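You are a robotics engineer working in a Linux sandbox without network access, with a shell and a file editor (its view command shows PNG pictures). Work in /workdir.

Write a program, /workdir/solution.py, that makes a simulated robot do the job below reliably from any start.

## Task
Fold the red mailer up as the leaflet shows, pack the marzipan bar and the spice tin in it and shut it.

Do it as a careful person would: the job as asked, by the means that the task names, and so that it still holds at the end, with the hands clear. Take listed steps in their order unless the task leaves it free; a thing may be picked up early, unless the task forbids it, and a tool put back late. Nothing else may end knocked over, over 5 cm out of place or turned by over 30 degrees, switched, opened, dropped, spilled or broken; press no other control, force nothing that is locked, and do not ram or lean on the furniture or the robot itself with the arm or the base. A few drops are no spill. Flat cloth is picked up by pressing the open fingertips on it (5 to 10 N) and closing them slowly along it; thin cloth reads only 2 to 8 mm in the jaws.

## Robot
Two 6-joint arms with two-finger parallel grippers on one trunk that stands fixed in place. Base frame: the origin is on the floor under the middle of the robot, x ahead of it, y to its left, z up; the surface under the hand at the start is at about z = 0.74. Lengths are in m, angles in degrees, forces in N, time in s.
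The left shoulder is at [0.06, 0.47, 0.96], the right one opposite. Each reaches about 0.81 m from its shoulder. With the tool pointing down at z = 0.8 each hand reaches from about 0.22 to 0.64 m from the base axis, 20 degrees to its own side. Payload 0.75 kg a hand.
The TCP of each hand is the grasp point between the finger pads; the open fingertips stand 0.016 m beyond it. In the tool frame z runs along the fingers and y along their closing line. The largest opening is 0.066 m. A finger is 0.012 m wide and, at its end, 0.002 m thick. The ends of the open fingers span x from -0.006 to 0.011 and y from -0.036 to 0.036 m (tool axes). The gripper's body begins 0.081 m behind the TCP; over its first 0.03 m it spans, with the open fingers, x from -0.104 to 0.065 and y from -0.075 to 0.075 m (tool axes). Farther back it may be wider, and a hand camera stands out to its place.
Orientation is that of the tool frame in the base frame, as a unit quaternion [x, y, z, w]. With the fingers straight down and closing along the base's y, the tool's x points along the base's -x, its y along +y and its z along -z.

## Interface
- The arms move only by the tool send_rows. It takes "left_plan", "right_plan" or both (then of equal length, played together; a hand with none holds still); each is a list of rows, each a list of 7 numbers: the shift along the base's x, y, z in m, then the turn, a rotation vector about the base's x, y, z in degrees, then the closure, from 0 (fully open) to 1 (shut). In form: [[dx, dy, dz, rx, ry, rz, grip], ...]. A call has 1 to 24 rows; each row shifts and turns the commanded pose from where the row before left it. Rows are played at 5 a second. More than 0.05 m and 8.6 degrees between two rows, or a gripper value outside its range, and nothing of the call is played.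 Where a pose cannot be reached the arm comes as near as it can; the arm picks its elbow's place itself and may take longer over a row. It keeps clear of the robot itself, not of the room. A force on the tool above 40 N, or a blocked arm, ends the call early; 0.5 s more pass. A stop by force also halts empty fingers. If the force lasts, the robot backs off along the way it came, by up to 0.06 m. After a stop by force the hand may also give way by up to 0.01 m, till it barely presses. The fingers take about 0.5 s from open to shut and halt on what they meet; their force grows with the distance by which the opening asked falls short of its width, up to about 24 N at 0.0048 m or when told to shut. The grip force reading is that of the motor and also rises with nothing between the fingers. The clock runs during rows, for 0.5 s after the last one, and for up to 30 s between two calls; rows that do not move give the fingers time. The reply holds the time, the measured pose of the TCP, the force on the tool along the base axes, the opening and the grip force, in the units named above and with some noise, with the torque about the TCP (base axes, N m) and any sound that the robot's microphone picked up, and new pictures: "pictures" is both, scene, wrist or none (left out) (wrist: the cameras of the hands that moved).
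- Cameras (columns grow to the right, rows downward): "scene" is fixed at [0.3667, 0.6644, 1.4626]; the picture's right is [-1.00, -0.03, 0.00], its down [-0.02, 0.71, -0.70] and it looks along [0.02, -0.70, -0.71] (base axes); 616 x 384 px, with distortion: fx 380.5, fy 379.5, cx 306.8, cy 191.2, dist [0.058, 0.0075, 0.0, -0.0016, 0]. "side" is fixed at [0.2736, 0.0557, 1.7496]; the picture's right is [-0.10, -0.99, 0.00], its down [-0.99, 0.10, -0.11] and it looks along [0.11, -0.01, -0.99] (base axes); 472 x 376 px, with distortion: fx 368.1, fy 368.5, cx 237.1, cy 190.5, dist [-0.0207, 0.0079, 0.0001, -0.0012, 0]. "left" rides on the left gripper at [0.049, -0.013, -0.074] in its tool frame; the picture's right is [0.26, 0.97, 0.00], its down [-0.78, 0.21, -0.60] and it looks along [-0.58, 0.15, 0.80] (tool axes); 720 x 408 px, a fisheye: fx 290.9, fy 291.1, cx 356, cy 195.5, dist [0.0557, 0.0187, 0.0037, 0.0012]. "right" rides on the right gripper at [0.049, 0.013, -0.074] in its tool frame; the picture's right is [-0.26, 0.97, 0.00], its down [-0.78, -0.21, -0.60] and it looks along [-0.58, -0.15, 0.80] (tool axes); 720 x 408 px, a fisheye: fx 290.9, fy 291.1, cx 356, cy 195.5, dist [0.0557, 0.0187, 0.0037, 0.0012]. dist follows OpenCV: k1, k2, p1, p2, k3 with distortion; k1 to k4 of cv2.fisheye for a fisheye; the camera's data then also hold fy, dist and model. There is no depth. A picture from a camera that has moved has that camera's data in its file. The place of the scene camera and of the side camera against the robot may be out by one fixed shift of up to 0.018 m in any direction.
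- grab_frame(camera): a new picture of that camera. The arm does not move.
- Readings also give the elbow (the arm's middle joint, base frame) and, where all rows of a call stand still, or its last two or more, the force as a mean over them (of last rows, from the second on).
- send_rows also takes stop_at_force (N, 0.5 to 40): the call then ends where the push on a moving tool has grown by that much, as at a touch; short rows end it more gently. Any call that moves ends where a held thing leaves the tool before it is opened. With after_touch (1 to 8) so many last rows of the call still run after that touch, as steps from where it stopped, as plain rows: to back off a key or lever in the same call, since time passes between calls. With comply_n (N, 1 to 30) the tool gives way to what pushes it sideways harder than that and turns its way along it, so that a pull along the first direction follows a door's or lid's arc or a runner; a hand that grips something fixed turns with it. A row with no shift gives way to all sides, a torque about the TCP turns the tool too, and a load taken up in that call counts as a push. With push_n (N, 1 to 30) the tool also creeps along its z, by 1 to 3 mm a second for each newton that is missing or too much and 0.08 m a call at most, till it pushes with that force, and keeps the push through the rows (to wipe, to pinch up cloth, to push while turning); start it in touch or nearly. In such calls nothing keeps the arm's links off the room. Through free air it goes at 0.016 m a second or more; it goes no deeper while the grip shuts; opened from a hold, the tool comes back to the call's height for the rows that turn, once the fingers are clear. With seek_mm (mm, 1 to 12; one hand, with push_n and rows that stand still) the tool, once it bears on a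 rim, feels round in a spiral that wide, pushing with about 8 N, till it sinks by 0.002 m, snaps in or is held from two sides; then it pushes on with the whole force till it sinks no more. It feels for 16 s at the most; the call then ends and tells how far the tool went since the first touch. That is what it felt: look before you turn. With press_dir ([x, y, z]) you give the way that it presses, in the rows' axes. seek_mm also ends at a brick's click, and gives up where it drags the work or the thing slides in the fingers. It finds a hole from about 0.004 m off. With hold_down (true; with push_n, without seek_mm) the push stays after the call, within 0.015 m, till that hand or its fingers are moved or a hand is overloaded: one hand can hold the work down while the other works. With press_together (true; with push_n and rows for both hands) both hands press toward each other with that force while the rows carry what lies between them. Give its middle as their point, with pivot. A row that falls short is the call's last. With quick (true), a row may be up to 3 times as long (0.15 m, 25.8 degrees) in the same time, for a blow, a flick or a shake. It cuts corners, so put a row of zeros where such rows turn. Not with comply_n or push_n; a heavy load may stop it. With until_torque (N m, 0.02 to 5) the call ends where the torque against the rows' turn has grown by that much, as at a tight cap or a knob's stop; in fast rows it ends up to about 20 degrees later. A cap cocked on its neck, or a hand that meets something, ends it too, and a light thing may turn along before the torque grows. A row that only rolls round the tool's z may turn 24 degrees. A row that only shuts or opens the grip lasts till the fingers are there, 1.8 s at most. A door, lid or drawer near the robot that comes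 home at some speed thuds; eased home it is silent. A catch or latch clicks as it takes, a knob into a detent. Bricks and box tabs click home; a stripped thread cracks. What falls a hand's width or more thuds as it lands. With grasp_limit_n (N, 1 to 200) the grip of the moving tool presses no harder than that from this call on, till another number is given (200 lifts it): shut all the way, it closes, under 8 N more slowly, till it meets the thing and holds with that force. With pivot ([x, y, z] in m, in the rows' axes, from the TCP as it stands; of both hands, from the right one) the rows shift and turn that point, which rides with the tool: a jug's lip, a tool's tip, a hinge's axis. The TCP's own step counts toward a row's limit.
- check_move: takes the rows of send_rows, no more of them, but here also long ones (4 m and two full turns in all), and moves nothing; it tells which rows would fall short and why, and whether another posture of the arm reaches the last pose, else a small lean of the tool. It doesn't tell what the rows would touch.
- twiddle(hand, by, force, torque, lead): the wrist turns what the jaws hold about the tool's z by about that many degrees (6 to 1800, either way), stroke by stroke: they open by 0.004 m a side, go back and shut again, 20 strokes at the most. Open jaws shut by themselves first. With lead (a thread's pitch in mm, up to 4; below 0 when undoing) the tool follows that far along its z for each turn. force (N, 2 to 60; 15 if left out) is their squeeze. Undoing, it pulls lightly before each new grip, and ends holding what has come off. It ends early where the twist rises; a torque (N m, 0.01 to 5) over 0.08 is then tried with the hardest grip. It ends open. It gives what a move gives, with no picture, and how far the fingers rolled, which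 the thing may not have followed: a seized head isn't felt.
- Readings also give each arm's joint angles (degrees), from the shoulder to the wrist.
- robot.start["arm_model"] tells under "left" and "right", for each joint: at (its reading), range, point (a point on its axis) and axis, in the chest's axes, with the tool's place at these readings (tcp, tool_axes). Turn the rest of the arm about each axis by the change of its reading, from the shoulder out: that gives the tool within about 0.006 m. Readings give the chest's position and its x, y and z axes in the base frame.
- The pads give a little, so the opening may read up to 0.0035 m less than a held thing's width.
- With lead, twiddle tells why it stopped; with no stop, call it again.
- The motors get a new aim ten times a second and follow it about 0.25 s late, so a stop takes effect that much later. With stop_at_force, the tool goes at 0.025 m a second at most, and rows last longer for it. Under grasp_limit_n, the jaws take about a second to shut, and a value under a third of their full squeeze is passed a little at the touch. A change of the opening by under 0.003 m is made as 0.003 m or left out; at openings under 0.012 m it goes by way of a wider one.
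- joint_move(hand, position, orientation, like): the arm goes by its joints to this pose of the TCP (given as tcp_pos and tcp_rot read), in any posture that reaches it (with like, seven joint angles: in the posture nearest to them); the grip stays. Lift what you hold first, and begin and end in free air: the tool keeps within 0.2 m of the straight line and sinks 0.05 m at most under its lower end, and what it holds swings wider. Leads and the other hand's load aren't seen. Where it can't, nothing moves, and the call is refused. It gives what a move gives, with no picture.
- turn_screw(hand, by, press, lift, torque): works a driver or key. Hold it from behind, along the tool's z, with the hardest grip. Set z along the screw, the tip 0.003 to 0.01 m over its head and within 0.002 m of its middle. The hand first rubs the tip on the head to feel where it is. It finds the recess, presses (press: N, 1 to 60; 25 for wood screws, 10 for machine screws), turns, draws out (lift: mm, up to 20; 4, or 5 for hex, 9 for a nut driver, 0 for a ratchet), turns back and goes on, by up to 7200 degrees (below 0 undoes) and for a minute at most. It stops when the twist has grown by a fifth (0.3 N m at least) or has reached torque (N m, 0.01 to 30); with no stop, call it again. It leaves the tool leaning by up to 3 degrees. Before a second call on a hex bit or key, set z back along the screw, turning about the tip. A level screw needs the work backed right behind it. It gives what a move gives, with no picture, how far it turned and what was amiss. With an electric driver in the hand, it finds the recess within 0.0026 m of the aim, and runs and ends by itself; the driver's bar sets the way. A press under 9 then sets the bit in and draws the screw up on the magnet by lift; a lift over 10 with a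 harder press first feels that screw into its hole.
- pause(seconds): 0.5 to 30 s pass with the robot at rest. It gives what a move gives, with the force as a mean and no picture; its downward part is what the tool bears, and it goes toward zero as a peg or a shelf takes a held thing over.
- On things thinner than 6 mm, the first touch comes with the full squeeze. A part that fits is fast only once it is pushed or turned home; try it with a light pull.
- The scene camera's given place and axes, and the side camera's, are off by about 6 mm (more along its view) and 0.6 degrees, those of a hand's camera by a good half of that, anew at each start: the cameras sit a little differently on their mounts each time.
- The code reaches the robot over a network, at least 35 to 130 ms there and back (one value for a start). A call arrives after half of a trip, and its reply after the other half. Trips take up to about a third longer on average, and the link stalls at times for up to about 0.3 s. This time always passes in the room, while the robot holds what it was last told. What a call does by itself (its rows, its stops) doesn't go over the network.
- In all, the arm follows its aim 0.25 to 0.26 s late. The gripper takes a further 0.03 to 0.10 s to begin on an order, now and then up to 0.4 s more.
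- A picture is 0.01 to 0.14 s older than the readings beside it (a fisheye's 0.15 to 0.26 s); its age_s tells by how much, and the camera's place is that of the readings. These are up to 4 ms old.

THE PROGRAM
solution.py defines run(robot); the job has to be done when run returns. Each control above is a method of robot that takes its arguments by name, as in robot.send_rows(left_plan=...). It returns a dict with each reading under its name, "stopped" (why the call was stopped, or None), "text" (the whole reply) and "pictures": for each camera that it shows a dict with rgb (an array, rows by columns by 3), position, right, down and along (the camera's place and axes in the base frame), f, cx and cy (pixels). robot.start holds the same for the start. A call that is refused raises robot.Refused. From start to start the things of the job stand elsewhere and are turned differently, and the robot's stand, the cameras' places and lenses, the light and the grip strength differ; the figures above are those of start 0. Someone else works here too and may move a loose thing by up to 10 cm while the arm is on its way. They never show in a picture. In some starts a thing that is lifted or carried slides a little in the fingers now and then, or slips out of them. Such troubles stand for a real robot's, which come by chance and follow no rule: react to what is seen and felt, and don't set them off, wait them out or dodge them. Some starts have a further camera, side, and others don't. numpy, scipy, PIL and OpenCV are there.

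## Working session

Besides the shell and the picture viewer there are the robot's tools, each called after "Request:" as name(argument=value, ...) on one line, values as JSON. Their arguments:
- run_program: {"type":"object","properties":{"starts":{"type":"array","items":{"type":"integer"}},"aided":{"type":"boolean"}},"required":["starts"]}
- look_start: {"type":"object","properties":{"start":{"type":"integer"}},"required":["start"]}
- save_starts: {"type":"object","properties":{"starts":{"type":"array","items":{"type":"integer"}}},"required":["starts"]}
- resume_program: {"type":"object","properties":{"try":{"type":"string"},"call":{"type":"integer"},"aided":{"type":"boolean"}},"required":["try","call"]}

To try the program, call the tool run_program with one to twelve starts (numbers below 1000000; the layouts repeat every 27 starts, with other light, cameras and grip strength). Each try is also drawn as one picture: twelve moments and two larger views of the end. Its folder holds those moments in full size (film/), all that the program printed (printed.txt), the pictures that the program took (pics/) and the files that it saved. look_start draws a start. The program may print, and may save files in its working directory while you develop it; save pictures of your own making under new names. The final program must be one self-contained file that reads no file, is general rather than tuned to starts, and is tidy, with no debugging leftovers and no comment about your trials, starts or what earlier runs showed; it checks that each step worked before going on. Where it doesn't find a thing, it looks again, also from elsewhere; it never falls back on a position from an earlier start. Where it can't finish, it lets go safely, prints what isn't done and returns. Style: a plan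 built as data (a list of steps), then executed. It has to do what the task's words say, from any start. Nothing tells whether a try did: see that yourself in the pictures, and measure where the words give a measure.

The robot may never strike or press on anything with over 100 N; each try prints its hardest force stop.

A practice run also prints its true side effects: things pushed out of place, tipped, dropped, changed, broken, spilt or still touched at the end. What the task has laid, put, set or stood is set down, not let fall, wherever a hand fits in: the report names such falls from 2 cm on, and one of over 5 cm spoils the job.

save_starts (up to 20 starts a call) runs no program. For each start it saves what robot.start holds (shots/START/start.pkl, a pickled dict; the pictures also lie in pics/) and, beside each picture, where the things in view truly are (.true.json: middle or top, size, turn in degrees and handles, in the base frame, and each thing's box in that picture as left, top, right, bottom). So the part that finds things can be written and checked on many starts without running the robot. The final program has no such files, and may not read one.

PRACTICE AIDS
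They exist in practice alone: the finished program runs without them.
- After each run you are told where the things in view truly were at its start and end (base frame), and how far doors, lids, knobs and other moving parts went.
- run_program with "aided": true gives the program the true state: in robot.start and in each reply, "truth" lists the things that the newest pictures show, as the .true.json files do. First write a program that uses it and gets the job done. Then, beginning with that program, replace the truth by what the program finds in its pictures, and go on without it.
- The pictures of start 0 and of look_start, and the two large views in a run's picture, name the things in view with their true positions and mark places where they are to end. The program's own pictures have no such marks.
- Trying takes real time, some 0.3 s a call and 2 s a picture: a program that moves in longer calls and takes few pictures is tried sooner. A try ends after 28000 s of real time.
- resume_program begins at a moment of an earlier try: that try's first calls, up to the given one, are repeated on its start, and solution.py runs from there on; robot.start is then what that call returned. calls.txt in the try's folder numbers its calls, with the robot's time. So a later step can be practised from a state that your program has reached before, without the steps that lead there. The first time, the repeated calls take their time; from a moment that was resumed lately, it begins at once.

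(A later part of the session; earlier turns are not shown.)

```bash
cd /workdir; cat dev/steps.py
```

```text
HOLD = 17
KEYS = ['B','lid','Lw','Lbe','F']
def lower(opening): return np.array([4, opening/2, 16.])
def upper(opening): return np.array([4, -opening/2, 16.])
def on(panel, x, y, z=0, **angles): return apply(fold_up({k.replace('_',' '): v for k, v in angles.items()})[panel], [x,y,z])
def press_down(rig, holds, force):
    rig.follow({h: [moved(a, 10*Z), moved(a, 4*Z), a]+[moved(a, 0*Z, -force*s*Z) for s in (0.3,0.55,0.8,1)] for h, a in holds.items()}, pace=8)
def above(aim, by=70): return moved(aim, 12*Z-by*aim.pose[:3,2])
def hold(rig, hand, aim, force=HOLD):
    press_down(rig, {hand: aim}, force); rig.holder = hand
def let_go(rig, hands, rise=40):
    rig.holder = None
    rig.follow({h: [moved(rig.aimed(h), 0*Z), moved(rig.aimed(h), rise*Z)] for h in hands}, pace=10)
def watch_pose(rig):
    rig.swing({h: aim_in(rig.estimate.box, h, stance([-30,135,150], -85, 27, 180), 66) for h in HANDS})
def drag(rig, goal, frame, spot):
    E = rig.estimate; B = E.box
    down = {h: aim_in(frame, h, spot) for h in HANDS}
    rig.swing({h: moved(a, 40*Z) for h, a in down.items()})
    press_down(rig, down, 8)
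    tips = {h: apply(inverse(B)@down[h].pose, TIP) for h in HANDS}
    rig.drive({h: [moved(down[h], apply(blend(B, goal, s), tips[h])-apply(B, tips[h]), -8*Z) for s in (0.25,0.5,0.75,1,1,1,1)] for h in HANDS}, 7, pace=7, rows=4)
    for h in HANDS: rep(rig, h, 'drag', ['B'])
    E.mean[E.BOX:E.BOX+2] = goal[:2,3]; E.mean[E.BOX+5] = rotation_vector(goal)[2]; E.loosen(5, 2)
    let_go(rig, HANDS)
def lift_edge(rig, hand, hinge, width, keys, under, opening, dip=76, push=6.5, lift=3, most=45, roll=-90, aside=0):
    """hinge: frame whose y points from the crease to the edge; under: azimuth, dip and roll of the finger that goes under"""
    frame = rig.estimate.box@sided(hand, hinge)
    at = lambda y, z, f=(0,0,0), x=0: aim_in(frame, hand, stance([x,y,z], -90, dip, roll, 15), 30, f)
    low = lambda y, z, f=(0,0,0): aim_in(frame, hand, stance([aside,y,z], *under, opening/2), opening, f)
    tip = lambda roll=roll, below=15: apply(sided(hand, inverse(frame)@rig.tool(hand)), TIP-Y*below*np.sign(roll))
    for attempt in range(3):
        rig.swing({hand: at(width+8, 45)})
        rig.follow({hand: [at(width+4, 6)]}, pace=10); rig.settle([hand])
        rig.follow({hand: [at(width+3, 0.5), at(width+3, 0.5, (0,0,-1.5))]}, pace=3)
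        z0 = tip()[2]; log('down', tip())
        rig.follow({hand: [at(width-1, z0, (0,-push,0))]*3}, pace=1.5)
        x, r = tip()[:2]; log('seat', tip(), tr(rig.reply, keys))
        arc = lambda a, r, f, up=0: at(r*cos(a), z0+r*sin(a), apply(spin(X*a), [0,-f,up]), x)
        out = []
        for a in np.array([0.06,0.18,0.35,0.55,0.77,1])*most:
            rig.drive({hand: [arc(a, r, push, lift*min(1, a/7))]}, lift, pace=4, rows=5)
            t = tip()-z0*Z; reached = np.arctan2(t[2],t[1])/RAD
            out.append('(%.1f %.1f a%.1f %s)' % (t[0]-x, np.hypot(t[1],t[2])-r, reached, tr(rig.reply, keys[:1]).split('=')[-1]))
            if np.hypot(t[1],t[2]) < r-6: break
        log('arc', *out)
        rig.follow({hand: [arc(a*.7,r,3), arc(a*.6,r+10,0), at(r+18, z0+40)]}, pace=6)
        rig.swing({hand: low(r+18, z0+35)})
        rig.follow({hand: [low(r+10, z0+10), low(r+5, z0+4)]}, pace=8); rig.settle([hand])
        log('off', tip(under[2], opening/2), tr(rig.reply, keys))
        rig.drive({hand: [low(r-6, z0+3.5)]}, 4, pace=3)
        rig.follow({hand: [low(r-6, z0, (0,0,-2))]}, pace=2)
        t = tip(under[2], opening/2); log('under', t, tr(rig.reply, keys))
        if t[1] < r-3 and t[2] < z0+1.6 or rig.reply is None: return z0
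        rig.follow({hand: [low(r+5, z0+6), low(r+18, z0+35)]}, pace=6)
    raise Trouble('edge')
def get_under(rig, hand, low, width, depth, spot, force, keys, by=11, height=3.5):
    """low(y, z): aim of the finger that goes under an edge at y = width"""
    E = rig.estimate; B = E.box; helper = other(hand); A = {k: E.angles[k] for k in ('back','lid')}; give = max(0, A['back']-73) if E.angles['right outer'] < 60 else 0; by += give
    def at(turn, off):
        a = aim_in(B, helper, stance(apply(spin(Y*turn,[57,0,0]), on('lid',195,25,CARD+off, **A)), -30,52,-20)); return a
    rig.swing({helper: at(0,45), hand: low(width+20,35)})
    rig.follow({helper: [at(0,8), at(0,0), at(by/2,0), at(by,0)], hand: [low(width+12,10), low(width+8,height+1)]}, pace=7)
    rig.settle([hand]); rep(rig, hand, 'tipped', keys)
    rig.follow({hand: [low(width-depth,height)]}, pace=4); rep(rig, hand, 'in', keys)
    rig.follow({helper: [at(by/2,0), at(0,0), at(0,45)]}, pace=8)
    rig.swing({helper: above(spot, 90)}); rep(rig, hand, 'rested', keys)
    hold(rig, helper, spot, force); rep(rig, hand, 'held', keys); E.expect('back', A['back']-give, 3); E.loosen(4, 1.5); watch(rig, 'under')
def behind(b, r, y, phi, gam):
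    u=np.array([cos(b),0,sin(b)]); n=np.array([sin(b),0,-cos(b)]); s=cos(gam)*(cos(phi)*Y+sin(phi)*n)+sin(gam)*u
    return tool_at(np.array([56.5,y,1.4])+r*u+1.4*n,-s,-u,LOWER)
def back1(rig):
    E = rig.estimate; B = E.box; L = lambda *a: aim_in(B, 'left', *a); R = lambda *a: aim_in(B, 'right', *a)
    spot = R(resting(175,45, -60, 55, -65))
    rig.swing({'right': above(spot)}); hold(rig, 'right', spot, 14)
    z0 = 1+lift_edge(rig, 'left', shift([186,87,0]), 52.2, ['Lw'], (-90,35,-90), 66)
    spot = R(resting(-32,44, -71, 46, -105))
    let_go(rig, ['right'], 25); rig.follow({'right': [moved(spot, 25*Z)]}, pace=15); hold(rig, 'right', spot)
    K = [(3,125,112,-35,0),(8,110,84,-32,0),(20,88,80,-25,5),(45,80,80,-10,12),(70,78,80,3,18),(90,72,80,14,20),(107,68,80,30,22)]
    P = [folded(L(behind(*k), 66), back=k[0], left_wing=max(12,-k[3])) for k in K]
    rig.drive({'left': [folded(L(stance([186,128,z0+2.5], -90, 35, below=33), 66), left_wing=15)]}, 4, pace=3); rep(rig,'left','under',KEYS,LOWER)
    rig.drive({'left': P}, 10, pace=7); rep(rig,'left','top',KEYS,LOWER)
    rig.drive({'left': [P[-2], P[-3]]}, 10, pace=10)
    rig.follow({'left': [folded(L(behind(44,80,80,-8,12), 66), back=52), L(behind(44,80,160,-8,12), 66), L(behind(60,120,200,-10,30), 66)]}, pace=10); rep(rig,'left','rest',KEYS,LOWER)
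    let_go(rig, ['right'])
    E.expect('back', 50, 6); E.expect('lid', 1, 3); E.expect('left wing', 12, 5); E.expect('left back ear', 0, 3); E.loosen(2,1)
def crease(rig, h, aim, way, keys, force=10, wait=12):
    for f in (force*0.6, force):
        rig.follow({h: [moved(aim, 0*Z, f*way)]*2}); rep(rig,h,'crease',keys)
    rig.take(rig.robot.pause(seconds=wait)); rep(rig,h,'held',keys)
def back2(rig, top=143):
    E = rig.estimate; B = E.box; L = lambda *a: aim_in(B, 'left', *a); R = lambda *a: aim_in(B, 'right', *a)
    spot = R(resting(-38,-10, -5, 43, 75))
    rig.swing({'right': moved(spot, 40*Z), 'left': L(behind(50,100,200,-5,20), 66)})
    hold(rig, 'right', spot)
    rig.follow({'left': [L(behind(44,74,160,-6,14), 66), L(behind(44,70,80,-6,14), 66)]}, pace=10)
    K = [(54,68,80,-6,14),(70,64,80,3,18),(90,62,80,18,22),(105,61,80,32,22),(124,58,78,48,22),(135,56,76,60,20),(top,55,76,66,15)]
    P = [folded(L(behind(*k), 66), back=k[0]) for k in K]
    rig.drive({'left': P[:5]}, 16, pace=7); rep(rig,'left','124',KEYS,LOWER)
    rig.drive({'left': P[3::-1]}, 16, pace=12); rep(rig,'left','off',KEYS,LOWER)
    spot = R(resting(-106,-20, -20, 43, 75))
    let_go(rig, ['right'], 12); rig.follow({'right': [moved(spot, 12*Z)]}, pace=15); hold(rig, 'right', spot, 14)
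    rig.drive({'left': P[1:]}, 8, pace=8); rep(rig,'left','top',KEYS,LOWER)
    crease(rig, 'left', P[-1], B[:3,:3]@[-0.4,0,-0.9], KEYS)
    rig.follow({'left': P[4:1:-1]}, pace=12)
    rig.follow({'left': [folded(L(behind(64,64,80,0,18), 66), back=78), L(behind(64,90,170,0,18), 66)]}, pace=10); rep(rig,'left','rest',KEYS,LOWER)
    let_go(rig, ['right']); E.expect('back', 86, 6); E.expect('lid', 0, 3); E.loosen(2,1)
def front(rig, h='right', y=-18, top=144, az=-5, roll=90, SP=(28,77,-85,42.5,120)):
    E = rig.estimate; B = E.box; L = lambda *a: aim_in(B, h, *a); R = lambda *a: aim_in(B, other(h), *a)
    keys = ['F','B','Lfe','Rfe']; part = lower(44) if (h == 'left') == (roll < 0) else upper(44)
    spot = R(resting(*SP))
    get_under(rig, h, lambda r, z: L(stance([-56.5-r,y,z], az, 54, roll, 33), 66), 60, 17, spot, 16, keys); B = E.box
    at = lambda p, dip, w=44: L(stance(p, az, dip, roll, below=w/2), w)
    K = [(20,47,52),(45,48,52),(70,51,52),(95,52,52),(120,52,54),(140,52,56),(top,52,58)]
    P = [folded(at(on('front', -56.5-r, y, front=b), dip), front=b) for b, r, dip in K]
    rig.drive({h: P}, 8, pace=7); rep(rig,h,'top',keys,part)
    crease(rig, h, P[-1], B[:3,:3]@[0.45,0,-0.9], keys, 11)
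    rig.follow({h: P[5:2:-1]}, pace=12)
    rig.follow({h: [folded(at(on('front', -108.5, y, front=64), 52), front=78), moved(at(on('front', -108.5, y, front=64), 52), [-20,0,50])]}, pace=10); rep(rig,h,'rest',keys,part)
    let_go(rig, [other(h)], 10); rig.follow({other(h): [above(spot)]}, pace=15); need(rig,'F',70); E.expect('front', 86, 6); E.loosen(2,1)
def square(rig):
    E = rig.estimate
    drag(rig, shift([335,0,TABLE]), shift(E.box[:3,3]), resting(40,85, -70, 55, -65)); watch_pose(rig); watch(rig, 'A'); keep(rig, 'A')
def first(rig):
    E = rig.estimate
    back1(rig); watch_pose(rig); watch(rig, 'half'); keep(rig, 'half')
    drag(rig, shift([472,0,TABLE])@spin(Z*15), E.box, resting(-28,130, -90, 55, -110)); watch_pose(rig); watch(rig, 'B'); keep(rig, 'B')
def walls(rig):
    back2(rig); watch_pose(rig); watch(rig, 'back'); keep(rig, 'back')
    front(rig); watch_pose(rig); watch(rig, 'walls'); keep(rig, 'walls')

CENTRE = (14,30,-48,71,-143)
def ear(rig, h, which, top=156):
    E = rig.estimate; B = E.box; L = lambda *a: aim_in(B, h, *a); name = 'left %s ear' % which; own = '%s %s ear' % (h, which)
    keys = ['F','B',h[0].upper()+'fe',h[0].upper()+'be']; s = 1 if which == 'back' else -1; wall = E.angles[which]
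    def at(psi, turn, dip, lean=0, d=38, r=22, off=1.5):
        p = on(name, s*(56.5+r), 95+d, -off, **{which: wall+lean, name: psi})
        return folded(L(stance(p, -90+s*turn, dip, 90)), **{own: psi, which: wall+lean})
    psi = min(0, E.angles[own]); start = at(psi,psi-6 if s > 0 else psi,42,0,36,22,32 if s > 0 else 24)
    rig.swing({h: above(start, 60)}); rig.follow({h: [start]}, pace=12)
    K = [(25,-4 if s > 0 else 0,42,4),(55,0,42,4),(90,4,42,0),(120,8,42,-3),(140,11,42,-6),(top,15,42,-9)]
    rig.drive({h: [at(*k) for k in K+K[-1:]]}, 8, pace=7); rep(rig,h,'top',keys)
    rig.take(rig.robot.pause(seconds=6))
    out = at(76,0,44,0,38,24); out.folds[own] = 92
    rig.follow({h: [at(*K[3]), out, moved(out, B[:3,:3]@[0,(30 if h == 'left' else -30),40])]}, pace=10); rep(rig,h,'rest',keys)
    need(rig, keys[2+(s>0)], 65); E.expect(own, 92, 8)
def ears(rig, order=('back','front')):
    E = rig.estimate
    for h in HANDS[::-1]:
        spot = aim_in(E.box, other(h), resting(*CENTRE))
        rig.swing({other(h): above(spot, 90), h: aim_in(E.box, h, stance([0,190,90], -90, 45, 90))}); hold(rig, other(h), spot, 13); watch(rig, 'ear'+h)
        for which in order: ear(rig, h, which)
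        shot(rig)
        let_go(rig, [other(h)], 10); rig.follow({other(h): [above(spot, 90)]}, pace=15); E.loosen(2,1)
        watch_pose(rig); watch(rig, 'ears'+h); keep(rig, 'ears'+h)
def to_c(rig):
    drag(rig, shift([412,0,TABLE]), rig.estimate.box, resting(0,132, -90, 55, 120)); watch_pose(rig); watch(rig, 'C'); keep(rig, 'C')

def chain(phi, theta):
    top = np.interp(theta, (0,20,45,135,150,180), (0,11,33,122,115,90))
    return {'left outer': phi, 'left top': top, 'left inner': theta-top}
def knee(rig, h, x=-25, roll=-90, az=-90, SP=(-9,-110,-78,60,187), top=120):
    E = rig.estimate; B = E.box; L = lambda *a: aim_in(B, h, *a); H = h[0].upper()
    keys = ['F','B',H+'o',H+'t',H+'i',H+'fe',H+'be']
    fold = lambda a, phi, theta: folded(a, **{k.replace('left', h): v for k, v in chain(phi, theta).items()})
    spot = aim_in(B, other(h), resting(*SP))
    shut = lambda p, dip=43: L(stance(p, az, dip, roll), 0)
    near = aim_in(B, other(h), resting(SP[0], -85, *SP[2:]))
    get_under(rig, h, lambda r, z: shut([x,r,z]), 228, 8, near, 14, keys, by=17); B = E.box; spot = aim_in(B, other(h), resting(*SP))
    at = lambda theta, s, x, dip, phi=0: fold(shut(on('left inner', x, 168+s, -1.5, **chain(phi, theta)), dip), phi, theta)
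    for k in ((10,50,x,43,3),(25,48,x,43,12),(45,46,-15,43,24),(55,45,-10,43,48)):
        rig.drive({h: [at(*k)]}, 8, pace=7); rep(rig,h,'set %d' % k[4],keys)
    rig.follow({h: [at(30,46,-12,43,28), at(18,46,-15,43,15)]}, pace=10); rep(rig,h,'back',keys)
    let_go(rig, [other(h)], 12); rig.follow({other(h): [moved(spot, 14*Z)]}, pace=8); hold(rig, other(h), spot, 15); rep(rig,h,'held',keys)
    K = [(45,46,-15,43,12),(62,45,-10,43,16),(80,45,-5,43,19),(100,45,0,45,19),(top,45,0,48,17)]
    for k in K+K[-1:]:
        rig.drive({h: [at(*k)]}, 8, pace=6); rep(rig,h,'knee %d' % k[0],keys)
    rig.take(rig.robot.pause(seconds=4))
    rig.follow({h: [at(*K[3]), at(*K[2]), fold(at(45,45,0,45,8),10,62), moved(at(40,45,0,45,8), 25*Z)]}, pace=10); rep(rig,h,'rest',keys)
    let_go(rig, [other(h)], 5); rig.follow({other(h): [above(spot, 100)]}, pace=15)
    for k, v in chain(15,65).items(): E.expect(k.replace('left', h), v, 6)
    E.loosen(2,1)
def side(rig, h, tilt=(0,23), x=-8, roll=-90, az=-90, SP=(9,30,-42,65,-135)):
    E = rig.estimate; B = E.box; L = lambda *a: aim_in(B, h, *a); H = h[0].upper()
    keys = ['F','B',H+'o',H+'t',H+'i',H+'fe',H+'be']
    fold = lambda a, phi, theta: folded(a, **{k.replace('left', h): v for k, v in chain(phi, theta).items()})
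    spot = aim_in(B, other(h), resting(*SP))
    def straddle(phi, theta, r, s, off=0):
        a, b = on('left outer', x, 98.3+r, -off, **chain(phi, theta)), on('left inner', x, 168+s, -0.5, **chain(phi, theta))
        a[2] = max(a[2], 3); across = unit(a-b); mid = (a+b)/2
        dip = np.degrees(np.arctan2(across[1], -across[2])); pose = stance(mid, -90, dip, roll)
        return fold(L(spin(-across*np.interp(dip, (42,72), tilt), mid)@pose, min(66, np.linalg.norm(a-b))), phi, theta)
    start = fold(moved(straddle(26,110,60,43,16), B[:3,:3]@[0,(72 if h == 'left' else -72),0]), 12, 62)
    rig.swing({other(h): above(spot, 90), h: L(stance([0,230,130], -90, 45, -90))}); hold(rig, other(h), spot, 14)
    if h == 'right': erect(rig, h); keep(rig, 'erect')
    rig.swing({h: L(stance([-30,230,130], -80, 50, -80))}); rig.swing({h: above(start, 70)})
    rig.follow({h: [start]}, pace=10); rig.settle([h])
    for k in ((26,110,60,43,16),(38,106,54,42,2),(60,88,55,43),(80,72,55,44),(89,68,55,44),(90,95,50,45),(90,120,35,45),(90,145,24,45),(90,165,19,45)):
        rig.drive({h: [straddle(*k)]}, 8, pace=6); rep(rig,h,str(k[:2]),keys)
    shot(rig); keep(rig, 'roll'+h)
    last = straddle(90,180,18,45); last.opening = 0; lock(rig, h, last, spot)
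def lock(rig, h, last, spot, lean=8, limit=200):
    E = rig.estimate; B = E.box; H = h[0].upper(); keys = ['F','B',H+'o',H+'t',H+'i']; s = 1 if h == 'left' else -1
    st = lambda t: rig.reply and rep(rig,h,t+' w%.1f f%.1f' % (rig.width[h], rig.reply[h+'_gripper_force']),keys)
    def at(lean, w, dy=0, down=0): return Aim(shift(B[:3,1]*s*dy-3*Z)@spin(B[:3,0]*s*lean, apply(last.pose, TIP))@last.pose, w, -down*Z)
    rig.clicks = 0; let_go(rig, [other(h)], 10); rig.follow({other(h): [moved(above(spot, 90), B[:3,1]*-s*30)]}, pace=15)
    for attempt in range(3):
        rig.follow({h: [at(lean, 22, -5)]*2}, pace=3); st('lean')
        rig.follow({h: [at(lean, 0)]*3}, grasp_limit_n=limit); st('pinch')
        rig.follow({h: [at(0, 0)]*2}, pace=3); st('upright')
        if rig.width[h] > 12: limit = 200; continue
        rig.follow({h: [at(0, 7)]*2}, grasp_limit_n=200); st('light')
        for f in (6,11,16):
            rig.follow({h: [at(0, 7, 0, f)]*3}); st('push %d' % f)
            if rig.clicks: break
        rig.follow({h: [at(0, 7)]*2}); st('eased')
        if rig.clicks or not rig.reply: break
    rig.grip(h, 30); st('open')
    rig.follow({h: [above(at(0, 30), 110)]}, pace=12); st('away')
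    E.loosen(3,1.5)
    for k, v in (('outer',90),('top',82),('inner',98)): E.expect(h+' '+k, v, 2)

def park(rig, h, name):
    t = [t for t in things(rig.reply) if t['name'] == name][0]; s = 1 if h == 'left' else -1
    yaw = (t['yaw']+90) % 180-90
    at = lambda p, yaw, z, w: Aim(tool_at([*p[:2], TABLE+z], -Z, -heading(yaw, 0)), w)
    p = np.array(t['centre'])*1000; goal = [300, s*375]
    rig.swing({h: at(p, yaw, 60, 66)}); rig.follow({h: [at(p, yaw, 25, 66)]}, pace=12); rig.settle([h])
    rig.follow({h: [at(p, yaw, 5, 66)]}); rig.grip(h, 0, grasp_limit_n=5 if s > 0 else 12); log('grasp', rig.width[h], rig.reply[h+'_gripper_force'])
    rig.follow({h: [at(p, yaw, 17, 0), at(goal, -s*90, 17, 0), at(goal, -s*90, 5, 0)]}, pace=10); log('down', rig.miss(h), rig.width[h])
    rig.grip(h, 66, grasp_limit_n=200); rig.follow({h: [at(goal, -s*90, 70, 66)]}, pace=12)
    rig.look(h); log([t for t in things(rig.reply) if t['name'] == name])
def erect(rig, h):
    E = rig.estimate; B = E.box; L = lambda *a: aim_in(B, h, *a); keys = ['F','B','lid']
    wing = E.angles[h+' wing']
    at = lambda b: folded(L(stance(on('left wing', 190, 112, -1.5, back=b, left_wing=wing), -105, 25, -90)), back=max(b, 73))
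    rig.swing({h: above(at(60), 50)}); rig.follow({h: [at(60), at(75), at(85), at(91)]}, pace=8); rep(rig,h,'back',keys)
    rig.follow({h: [at(80), above(at(75), 70)]}, pace=8)
    at = lambda b: folded(L(stance(on('front', -108, 55, -1.5, front=b), -50, 70, -46)), front=max(b, 73))
    rig.swing({h: L(stance([-40,170,130], -60, 55, -70))})
    rig.swing({h: above(at(52), 50)}); rig.follow({h: [at(52), at(75), at(85), at(93)]}, pace=6); rep(rig,h,'front',keys)
    rig.follow({h: [at(75), above(at(70), 60)]}, pace=8); rep(rig,h,'erect',keys)
    E.expect('front', 86, 3); E.expect('back', 86, 3)

def seat(rig, hands):
    E = rig.estimate; B = E.box
    spots = {h: aim_in(B, h, stance([-5,83,69], -90, 24, -90)) for h in hands}
    rig.swing({h: moved(a, 45*Z) for h, a in spots.items()})
    keys = ['F','B','Lo','Lt','Li','Ro','Rt','Ri']
    press_down(rig, spots, 5); rep(rig, hands[0], 'seat 5', keys)
    for f in (10, 15):
        rig.follow({h: [moved(a, 0*Z, -f*Z)]*3 for h, a in spots.items()}); rep(rig, hands[0], 'seat %d' % f, keys)
    rig.take(rig.robot.pause(seconds=5)); rep(rig, hands[0], 'held', keys)
    let_go(rig, hands, 50); rep(rig, hands[0], 'rest', keys)
def truth_of(rig, name, cams=('scene','side')):
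    for c in cams:
        for t in things(rig.robot.grab_frame(camera=c)):
            if t['name'] == name: return np.array(t['centre'])*1000, t['yaw']
def pack(rig, h, name):
    E = rig.estimate; tin = name == 'spice tin'; s = 1 if h == 'left' else -1
    p, yaw = truth_of(rig, name) if rig.reply else ([300,s*375], 90)
    side_ = heading(yaw, 0); side_ *= np.sign(side_[1])*s
    lean = 12 if tin else 0
    def at(z, w): return Aim(spin(np.cross(side_, Z)*-lean, [*p[:2], TABLE+z])@tool_at([*p[:2], TABLE+z], -Z, side_), w)
    rig.swing({h: at(90, 66), other(h): aim_in(E.box, other(h), stance([-60,260,150], -90, 60, -90), 66)}); rig.follow({h: [at(25, 66)]}, pace=12); rig.settle([h])
    if rig.reply: save_view(rig, rig.look(h), 'item')
    rig.follow({h: [at(5, 66)]}); w = rig.grip(h, 0, grasp_limit_n=12 if tin else 5); log('grasp', w)
    B = E.box; rig.thick = 53 if tin else 45
    def put(z, w=0):
        if tin: pose = spin(Y*-lean, [0,0,z])@tool_at([0,0,z], -Z, X)
        else: pose = spin(Y*-14, [8,0,z])@tool_at([8,0,z], -Z, Y)
        return Aim(B@pose, w)
    low = CARD+5 if tin else CARD+18+5+5.5
    rig.follow({h: [at(120, 0)]}, pace=15); rig.follow({h: [moved(put(120), B[:3,:3]@[-25,s*130,0]), moved(put(110), B[:3,:3]@[-8,0,0]), put(low+15)]}, pace=15); rig.settle([h])
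    if rig.reply: save_view(rig, rig.look(h), 'held')
    rig.follow({h: [put(low), moved(put(low), 0*Z, -2*Z)]}, pace=4); rep(rig, h, 'down w%.1f' % rig.width[h])
    rig.grip(h, 66 if tin else 56, grasp_limit_n=200)
    rig.follow({h: [above(put(low, 66 if tin else 56), 100)]}, pace=12)
    if rig.reply: log(truth_of(rig, name, (h,'side')), tr(rig.reply, ['F','B','lid']))

RIM = 66.3
def wing(rig, h, top=156, SP=(-30,-98,-80,43,66), roll=90, dip=14):
    E = rig.estimate; B = E.box; L = lambda *a: aim_in(B, h, *a); own = h+' wing'; keys = ['B','lid',h[0].upper()+'w']; back = E.angles['back']
    spot = aim_in(B, other(h), resting(*SP, height=RIM-0.5))
    def at(psi, lid, az, d=40, off=1.5, r=64):
        p = on('left wing', 119.7+r, 87+d, -off, back=back, lid=lid, left_wing=psi)
        return folded(L(stance(p, az, dip, roll)), **{own: psi, 'lid': lid})
    start = at(0, -3, -108, 40, 22)
    rig.swing({other(h): moved(spot, [0,0,60]), h: moved(above(start, 70), 30*Z)}); hold(rig, other(h), spot, 13); rep(rig, other(h), 'hold', keys)
    rig.follow({h: [above(start, 50), start]}, pace=12)
    K = [(5,2,-108),(25,10,-104),(55,10,-98),(90,3,-90),(120,-4,-80),(140,-7,-74),(top,-7,-70)]
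    for k in K+K[-1:]:
        rig.drive({h: [at(*k)]}, 7, pace=7); rep(rig,h,'wing %d' % k[0],keys)
    rig.take(rig.robot.pause(seconds=6))
    out = at(72,0,-90); out.folds[own] = 92
    rig.follow({h: [at(*K[4]), at(*K[3]), out, above(out, 60)]}, pace=10); rep(rig,h,'rest',keys)
    let_go(rig, [other(h)], 50); E.expect(own, 92, 6); E.expect('lid', 0, 4); E.loosen(2,1)
def tuck(rig, h, lean=21, y=57, most=92, SP=(-25,95,-90,40,-90), flip=-1):
    E = rig.estimate; B = E.box; L = lambda *a: aim_in(B, h, *a); keys = ['B','lid','tuck','Lw','Rw']; back = E.angles['back']; lid0 = E.angles['lid']
    spot = aim_in(B, other(h), resting(*SP, height=RIM))
    def at(theta, w, out=0, lid=0):
        T = fold_up(dict(back=back, lid=lid, tuck=theta))['tuck']
        pose = tool_at([229+27, y, CARD/2], [-cos(lean), -sin(lean), 0], flip*X)
        return folded(L(T@pose@shift(-out*Z), w), tuck=theta, lid=lid)
    t0 = E.angles['tuck']
    rig.swing({other(h): moved(spot, [0,0,50]), h: at(t0, 60, 55, lid0)}); hold(rig, other(h), spot, 12); rep(rig, other(h), 'hold', keys)
    rig.follow({h: [at(t0, 60, 0, lid0)]}, pace=10); rig.settle([h]); rig.grip(h, 0); rep(rig,h,'pinch w%.1f' % rig.width[h],keys)
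    for theta in (15,30,45,60,75,most):
        rig.follow({h: [at(theta, 0)]}, pace=5); rep(rig,h,'tuck %d' % theta,keys)
    rig.take(rig.robot.pause(seconds=3))
    rig.follow({h: [at(70, 0), at(48, 0)]}, pace=6); rig.grip(h, 50)
    rig.follow({h: [at(48, 50, 70)]}, pace=10); rep(rig,h,'rest',keys); E.expect('tuck', 46, 6); E.expect('lid', 0, 4)
def shut(rig, h, y=45, flip=1, leans=(62,56)):
    E = rig.estimate; B = E.box; L = lambda *a: aim_in(B, h, *a); keys = ['B','lid','tuck','Lw','Rw']; back = E.angles['back']
    def at(lid, theta, r=83, s=37, off=0, turn=0, w=None):
        A = dict(back=back, lid=lid, tuck=theta); a, b = on('lid', 119.7+r, y, 0, **A), on('tuck', 229+s, y, 0, **A)
        across = apply(spin(Y*turn), unit(a-b)); into = np.cross(across, -Y); into *= np.sign(-into[2]); lean = np.interp(lid, (0,55), leans)
        along = into*cos(lean)-Y*sin(lean); width = w or np.linalg.norm(a-b)
        pose = tool_at(a-across*width/2-into*(off+5*sin(lean)), along, flip*(-Y*cos(lean)-into*sin(lean)))
        return folded(L(pose, min(66, width)), lid=lid, tuck=theta)
    l0, t0 = E.angles['lid'], E.angles['tuck']
    rig.swing({h: above(at(l0, t0, off=8, w=66), 75)}); rig.follow({h: [at(l0, t0, off=6, w=66)]}, pace=10); rig.settle([h]); rep(rig,h,'near',keys)
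    for k in ((l0+8,t0+2),(25,55),(38,70),(47,90),(52,108),(56,114),(62,114),(67,110)):
        rig.drive({h: [at(*k)]}, 8, pace=5); rep(rig,h,str(k),keys)
    shot(rig)
    for k in ((71,105,83,37,0,14,66),(80,98,83,37,0,26,66),(90,90,83,37,0,36,66)):
        rig.drive({h: [at(*k)]}, 10, pace=4); rep(rig,h,str(k[:2]),keys)
    last = at(*k); rig.follow({h: [moved(last, 0*Z, -8*Z)]*2}); rig.take(rig.robot.pause(seconds=8)); rep(rig,h,'pressed',keys)
    rig.follow({h: [last, moved(last, 60*Z)]}, pace=8); rep(rig,h,'rest',keys)
    let_go(rig, [other(h)], 60); E.expect('lid', 90, 3); E.expect('tuck', 90, 3); E.loosen(2,1)
def finish(rig, **kw):
    tuck(rig, 'right', **kw); shut(rig, 'right')
```

```bash
cd /workdir; cat src/c_track.py
```

```text
# ---------------------------------------------------------------- seeing

FINGER_END = np.array([[10.62, 8.85, 4], [9.27, 0.08, 16], [-1.12, 0, 16], [-5.3, 1.11, 4]])
FINGER = ((16, (-1, 9.3), 0, 2), (4, (-5.3, 11), 0.5, 9), (-55, (-30, 25), 3, 29), (-75, (-30, 25), 3, 30))  # z, x, y
TIP = np.array([4.0, 0, 16])

TABLE_TINT = np.array([100, 122, 138]) / 120
COARSE = 3  # searches work on pictures this much smaller


def clear_part(picture, opening, mount):
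    """Which pixels lie in the lens's circle and clear of the hand's own fingers."""
    height, width = picture['rgb'].shape[:2]
    clear = np.zeros((height, width), np.uint8)
    cv2.circle(clear, (int(picture['cx']), int(picture['cy'])), 340, 1, -1)
    cv2.rectangle(clear, (0, 0), (width - 1, height - 1), 0, 5)
    for side in (-1, 1):
        cuts = [np.array([[x, side * (opening / 2 + y), z] for x in across for y in (inner, outer)])
                for z, across, inner, outer in FINGER]
        for a, b in zip(cuts[:-1], cuts[1:]):
            for part in np.arange(0, 1, 0.125):
                corners = np.vstack([a + (b - a) * share for share in (part, part + 0.125)])
                pixels = np.int32(to_pixels(picture, apply(inverse(mount), corners)))
                cv2.fillConvexPoly(clear, cv2.convexHull(pixels), 0)
    return cv2.erode(clear, np.ones((5, 5))) > 0


def shows(mask, pixels):
    return sample(mask.astype(np.float32), pixels) > 0.5


def filled(mask):
    """The mask without its specks and thin stripes, and with any lettering in it filled in."""
    mask = cv2.morphologyEx(mask.astype(np.uint8), cv2.MORPH_OPEN, np.ones((3, 3)))
    return cv2.morphologyEx(mask, cv2.MORPH_CLOSE, cv2.getStructuringElement(cv2.MORPH_ELLIPSE, (13, 13))) > 0


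class View:
    """A hand camera's picture, with the arm's joint readings and a sorting of its colours."""

    def __init__(self, hand, picture, q, opening, mount):
        self.hand, self.picture, self.q, self.opening = hand, picture, q, opening
        self.clear = clear_part(picture, opening, mount)
        rgb = cv2.GaussianBlur(picture['rgb'].astype(np.float32), (0, 0), 0.8)
        tint = rgb / (rgb.mean(2, keepdims=True) + 1)
        bluish = (tint[..., 1] - tint[..., 0] > 0.07) & (tint[..., 2] - tint[..., 0] > 0.06) & (rgb.mean(2) > 70)
        if bluish.sum() > 5000:
            rgb *= (TABLE_TINT / np.median(tint[bluish], 0)).astype(np.float32)
        self.light, self.warmth = np.log(rgb.max(2) + 10), rgb @ [1, -0.5, -0.5]
        rgb *= self.clear[..., None]
        total = rgb.sum(2) + 30
        r, g, b = rgb.transpose(2, 0, 1) / total
        self.red = (r - g > 0.14) & (g - b < 0.09)
        self.table = (b - r > 0.045) & (g - r > 0.02) & (g - b < 0.02) & (total > 110)
        self.green = filled((g - np.maximum(r, b) > 0.05) & (total > 70))
        self.cream = filled((r - b > 0.035) & (g - b > 0.02) & (r - g > -0.01) & ~self.red & (total > 230))
        self.ground = self.table | (total > 500) & (rgb.min(2) > 0.8 * rgb.max(2))
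        beige = (g - b - 0.13 * np.clip(r - g, 0, None)).clip(0) * total * (r > g)
        self.cuts = cv2.morphologyEx(beige, cv2.MORPH_TOPHAT, np.ones((13, 13))) / 20
        near_cuts = cv2.GaussianBlur(cv2.dilate(self.cuts - 0.4, np.ones((5, 5))).clip(0, 1), (0, 0), 2)
        self.stripe_evidence = 8 * near_cuts - 3 * (self.red | self.ground)

    def evidence(self, pro, contra):
        """A small picture: 1 where a thing's colour shows, -1 where something else does, 0 where it may be hidden."""
        return cv2.resize(pro - (contra & ~pro).astype(np.float32), None, fx=1 / COARSE, fy=1 / COARSE,
                          interpolation=cv2.INTER_AREA)

    def inside(self, pixels):
        return shows(self.clear, pixels)


def find_mount(view, mount):
    """How the camera sits shifted on its mount, from the outline of the open fingertips."""
    points, normals = [], []

    def pixels(where):
        return to_pixels(view.picture, apply(inverse(mount), where))

    for side in (-1, 1):
        corners = (FINGER_END + Y * view.opening / 2) * [1, side, 1]
        for a, b in zip(corners[:-1], corners[1:]):
            normal = unit((pixels(b) - pixels(a))[::-1] * [1, -1])
            points += list(np.linspace(a, b, 11)[1:-1])
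            normals += [normal * np.sign(normal @ (pixels(a) - pixels(corners.mean(0))))] * 9
    points, normals, steps = np.array(points), np.array(normals), np.arange(-12, 12.1, 0.8)
    moves = np.stack(np.meshgrid(steps, steps, steps * 1.6), -1).reshape(-1, 3) @ mount[:3, :3].T
    tried = pixels(points[::2] - moves[:, None])
    contrast = sample(view.light, tried + 2.5 * normals[::2]) - sample(view.light, tried - 2.5 * normals[::2])
    move = moves[np.clip(contrast, -0.1, 0.35).mean(1).argmax()]
    for reach in (4, 2.5):
        along, start = np.linspace(-reach, reach, 17), pixels(points - move)
        rise = np.diff(np.exp(sample(view.light, start[:, None] + along[:, None] * normals[:, None])), axis=1)
        weight = np.clip(rise, 0, None)**3 + 1e-9
        seen = start + normals * (weight @ (along[1:] + along[:-1]) / 2 / weight.sum(1))[:, None]
        move = least_squares(lambda m: ((pixels(points - m) - seen) * normals).sum(1), move, loss='cauchy',
                             f_scale=0.5).x
    return move


def twists(axes, points):
    """Per degree, the twists of turns about these axes through these points."""
    return np.c_[axes, np.cross(points, axes)] * RAD


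def slides(directions):
    return np.c_[0 * directions, directions]


class Estimate:
    """What is known of the arms' true geometry, the mailer's place and its creases, with the uncertainty of it."""

    # Per arm: joint offsets, the base's shift and tilt, link lengths, the camera's turn and shift, its lens, edge bias.
    ARM = np.r_[[1.4] * 6, [3.0] * 3, [0.7] * 3, [2.0] * 2, [0.35] * 3, [0.4] * 3, 0.7, 0.5]
    BOX = 2 * len(ARM)
    FOLD = BOX + 6

    def __init__(self, mounts):
        self.mounts = mounts
        self.mean = np.zeros(self.FOLD + len(CREASES))
        self.mean[self.BOX + 2] = TABLE
        self.cov = np.diag(np.r_[self.ARM, self.ARM, 15, 15, 0.05, 0.02, 0.02, 5, [0.1] * len(CREASES)]**2)

    def arm(self, hand):
        start = HANDS.index(hand) * len(self.ARM)
        return slice(start, start + len(self.ARM))

    def stand(self, hand):
        own = self.mean[self.arm(hand)]
        return shift(own[6:9]) @ spin(own[9:12], SHOULDER[hand])

    def tool(self, hand, q):
        """Where the tool truly is at these joint readings."""
        own = self.mean[self.arm(hand)]
        return self.stand(hand) @ forward(hand, q + own[:6], own[12:14])[0]

    def joints(self, hand, pose):
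        """The joint readings at which the tool truly is at this pose."""
        own = self.mean[self.arm(hand)]
        return backward(hand, inverse(self.stand(hand)) @ pose, own[12:14]) - own[:6]

    def camera(self, view):
        own = self.mean[self.arm(view.hand)]
        return self.tool(view.hand, view.q) @ shift(own[17:20]) @ spin(own[14:17], TIP) @ self.mounts[view.hand]

    @property
    def box(self):
        place = self.mean[self.BOX:self.FOLD]
        return shift(place[:3]) @ spin([*place[3:5], 0]) @ spin(Z * place[5])

    @property
    def place(self):
        return self.mean[self.BOX + np.array([0, 1, 5])]

    @property
    def angles(self):
        return dict(zip(CREASES, self.mean[self.FOLD:]))

    def forget(self, index, spread, value=None):
        self.cov[index, :] = self.cov[:, index] = 0
        self.cov[index, index] = spread**2
        if value is not None:
            self.mean[index] = value

    def expect(self, crease, angle, spread):
        self.forget(self.FOLD + CREASES.index(crease), spread, angle)

    def put(self, place, distance, turn):
        """The mailer stands at this x, y and yaw, within about this much."""
        for index, value, spread in zip((0, 1, 5), place, (distance, distance, turn)):
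            self.forget(self.BOX + index, spread, value)

    def loosen(self, turn):
        """The creases that have been bent may have given by about this much."""
        bent = self.FOLD + np.flatnonzero(abs(self.mean[self.FOLD:]) > 3)
        self.cov[bent, bent] += turn**2

    def camera_twists(self, view):
        own, stand = self.mean[self.arm(view.hand)], self.stand(view.hand)
        pose, axes, points = forward(view.hand, view.q + own[:6], own[12:14])
        pose, axes, points = stand @ pose, axes @ stand[:3, :3].T, apply(stand, points)
        return np.vstack([twists(axes, points), slides(np.eye(3)), twists(np.eye(3), points[0]),
                          slides(unit(np.diff(points[1:4], axis=0))),
                          twists(pose[:3, :3].T, apply(pose, TIP)), slides(pose[:3, :3].T)])

    def lens(self, view):
        return np.array([view.picture['cx'], view.picture['cy']]), 1 + self.mean[self.arm(view.hand)][20] / 100

    def pixels(self, view, eye, points):
        centre, scale = self.lens(view)
        return (to_pixels(view.picture, apply(inverse(eye), points)) - centre) * scale + centre

    def placed(self, changed=()):
        box = self.box
        return {name: box @ pose for name, pose in fold_up({**self.angles, **dict(changed)}).items()}

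    def edges(self, view, eye):
        """The points of the panels' rims that are in view: their places, pixels, normals in the picture and panels,
        whether each stands against the background, and how wide the card's cut face shows there."""
        poses, parts = self.placed(), []
        for name, panel in PANELS.items():
            pose, sight = poses[name], unit(apply(inverse(poses[name]), eye[:3, 3]) - panel.rim)
            facing, face = (sight * panel.outward).sum(1), np.sign(sight[:, 2:]) * Z
            level = np.where(facing > 0, -1.0 * ~panel.cut, 1)[:, None] * face
            parts.append((apply(pose, panel.rim + level * CARD / 2), np.cross(panel.outward, Z) @ pose[:3, :3].T,
                          (panel.outward - np.sign(facing)[:, None] * face) @ pose[:3, :3].T,
                          np.full(len(facing), name), facing * panel.cut * CARD))
        points, along, outward, owner, band = map(np.concatenate, zip(*parts))
        pixels = self.pixels(view, eye, points)
        normals = unit((self.pixels(view, eye, points + along) - pixels)[:, ::-1] * [1, -1])
        normals *= np.sign(((self.pixels(view, eye, points + outward) - pixels) * normals).sum(1))[:, None]
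        centre, scale = self.lens(view)
        distance = np.linalg.norm(points - eye[:3, 3], axis=1)
        band = band.clip(0) * view.picture['f'] / distance
        probes = pixels + np.array([0 * band, band / 2 + 2, band / 2 + 5])[..., None] * normals
        rays = to_rays(view.picture, (probes - centre) / scale + centre).reshape(-1, 3) @ eye[:3, :3].T
        hits = first_hit(poses, eye[:3, 3], rays).reshape(3, -1)
        keep = view.inside(pixels) & (hits[0] > distance - 4)
        return [a[keep] for a in (points, pixels, normals, owner, np.isinf(hits[1:]).all(0), band)]

    def compare(self, view, eye, reach):
        """How far the seen edges lie from the expected ones, how that changes with the estimate and the eye,
        and how many pixels a mm is there."""
        points, pixels, normals, owner, free, band = self.edges(view, eye)
        gap = np.r_[outline_gaps(view, pixels, normals, reach), cut_gaps(view, pixels, normals, min(reach, 8))]
        found = np.r_[free, (band > 2) & (reach < 15)] & np.isfinite(gap)
        bias = (np.arange(len(gap)) < len(free))[found]
        points, pixels, normals, owner = (np.concatenate([a, a])[found] for a in (points, pixels, normals, owner))
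        slope = np.stack([((self.pixels(view, eye, points + e * 0.1) - pixels) * normals).sum(1) * 10
                          for e in np.eye(3)], 1)
        wrench, poses = np.c_[np.cross(points, slope), slope], self.placed()
        rates = np.zeros((len(points), len(self.mean)))
        rates[:, self.arm(view.hand)] = np.c_[-wrench @ self.camera_twists(view).T,
                                              ((pixels - self.lens(view)[0]) * normals).sum(1) / 100, bias]
        rates[:, self.BOX:self.FOLD] = wrench @ np.vstack([slides(np.eye(3)), twists(np.eye(3), self.box[:3, 3])]).T
        for index, crease in enumerate(CREASES, self.FOLD):
            panel, pose = PANELS[crease], poses[crease]
            twist = twists(pose[None, :3, :3] @ panel.axis, apply(pose, panel.crease))[0]
            rates[:, index] = wrench @ twist * np.isin(owner, carried_by(crease))
        wobble = -wrench @ np.vstack([slides(np.eye(3)), twists(np.eye(3), eye[:3, 3])]).T
        gap = gap[found] - bias * self.mean[self.arm(view.hand)][21]
        return gap, np.c_[rates, wobble], np.linalg.norm(slope, axis=1)

    def update(self, views, reaches=(12, 8, 6, 4, 3, 3), eyes=None, wobble=(0.4, 0.15)):
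        """Fits the estimate to the edges in these pictures; eyes are first guesses of the cameras' poses."""
        size = len(self.mean)
        prior = np.r_[self.mean, np.zeros(6 * len(views))]
        state = prior.copy()
        for i, (view, eye) in enumerate(zip(views, eyes or ())):
            known = self.camera(view)
            state[size + 6 * i:size + 6 * i + 6] = *(eye - known)[:3, 3], *rotation_vector(eye @ inverse(known))
        certainty = np.diag(np.r_[np.zeros(size), np.tile(np.repeat(wobble, 3), len(views))**-2.0])
        certainty[:size, :size] = np.linalg.inv(self.cov)
        for reach in reaches:
            normal, pull = certainty.copy(), certainty @ (prior - state)
            for i, view in enumerate(views):
                own, eye = np.r_[size + 6 * i:size + 6 * i + 6], self.camera(view)
                eye = shift(state[own[:3]]) @ spin(state[own[3:]], eye[:3, 3]) @ eye
                (gap, rates, scale), columns = self.compare(view, eye, reach), np.r_[:size, own]
                slack = np.maximum(reach / 3, 0.7 * scale)
                weight = 1 / (1 + (gap / slack)**2)**2 / (1.5 + slack)**2
                normal[np.ix_(columns, columns)] += rates.T @ (rates * weight[:, None])
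                pull[columns] += rates.T @ (gap * weight)
            state += np.linalg.solve(normal, pull)
            self.mean = state[:size].copy()
        self.cov = np.linalg.inv(normal)[:size, :size]

    def agreement(self, views, margin=4):
        """How many points of the expected outline these pictures bear out, and how many they gainsay."""
        borne = gainsaid = 0
        for view in views:
            _, pixels, normals, _, free, band = self.edges(view, self.camera(view))
            inner, outer = (pixels + way * (band / 2 + margin)[:, None] * normals for way in (-1, 1))
            borne += (free & shows(view.red, inner) & shows(view.ground, outer)).sum()
            gainsaid += (free & (shows(view.ground, inner) | shows(view.red, outer))).sum()
        return borne, gainsaid


def outline_gaps(view, pixels, normals, reach):
    """How far along each normal the red gives way to the background."""
    steps = np.arange(-reach - 4, reach + 4.1)
    line = pixels[:, None] + steps[:, None] * normals[:, None]
    red, ground = shows(view.red, line), shows(view.ground, line)
    border = red[:, 1:-7] & red[:, 3:-5] & ~red[:, 4:-4] & ground[:, 7:-1] & ground[:, 8:]
    best = np.where(border, abs(steps[4:-4] - 0.5), np.inf).argmin(1)
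    near = steps[4:-4][best, None] - 0.5 + np.linspace(-3, 3, 13)
    drop = -np.diff(sample(view.warmth, pixels[:, None] + near[..., None] * normals[:, None]), axis=1)
    weight = np.clip(drop, 0, None)**2 + 1e-6
    return np.where(border.any(1), (weight * (near[:, 1:] + near[:, :-1]) / 2).sum(1) / weight.sum(1), np.nan)


def cut_gaps(view, pixels, normals, reach):
    """How far along each normal the pale stripe of a cut face lies."""
    steps = np.arange(-reach - 3, reach + 3.1)
    line, along = pixels[:, None] + steps[:, None] * normals[:, None], normals[:, None, ::-1] * [1, -1]
    stripe = np.mean([sample(view.cuts, line + aside * along) for aside in (-3, -1.5, 0, 1.5, 3)], 0)
    best = 3 + (stripe * np.exp(-(steps / reach)**2 / 2))[:, 3:-3].argmax(1)[:, None] + np.arange(-3, 4)
    weight = np.take_along_axis(stripe, best, 1)**2 + 1e-9
    return np.where(weight[:, 3] > 0.3, (weight * steps[best]).sum(1) / weight.sum(1), np.nan)
```

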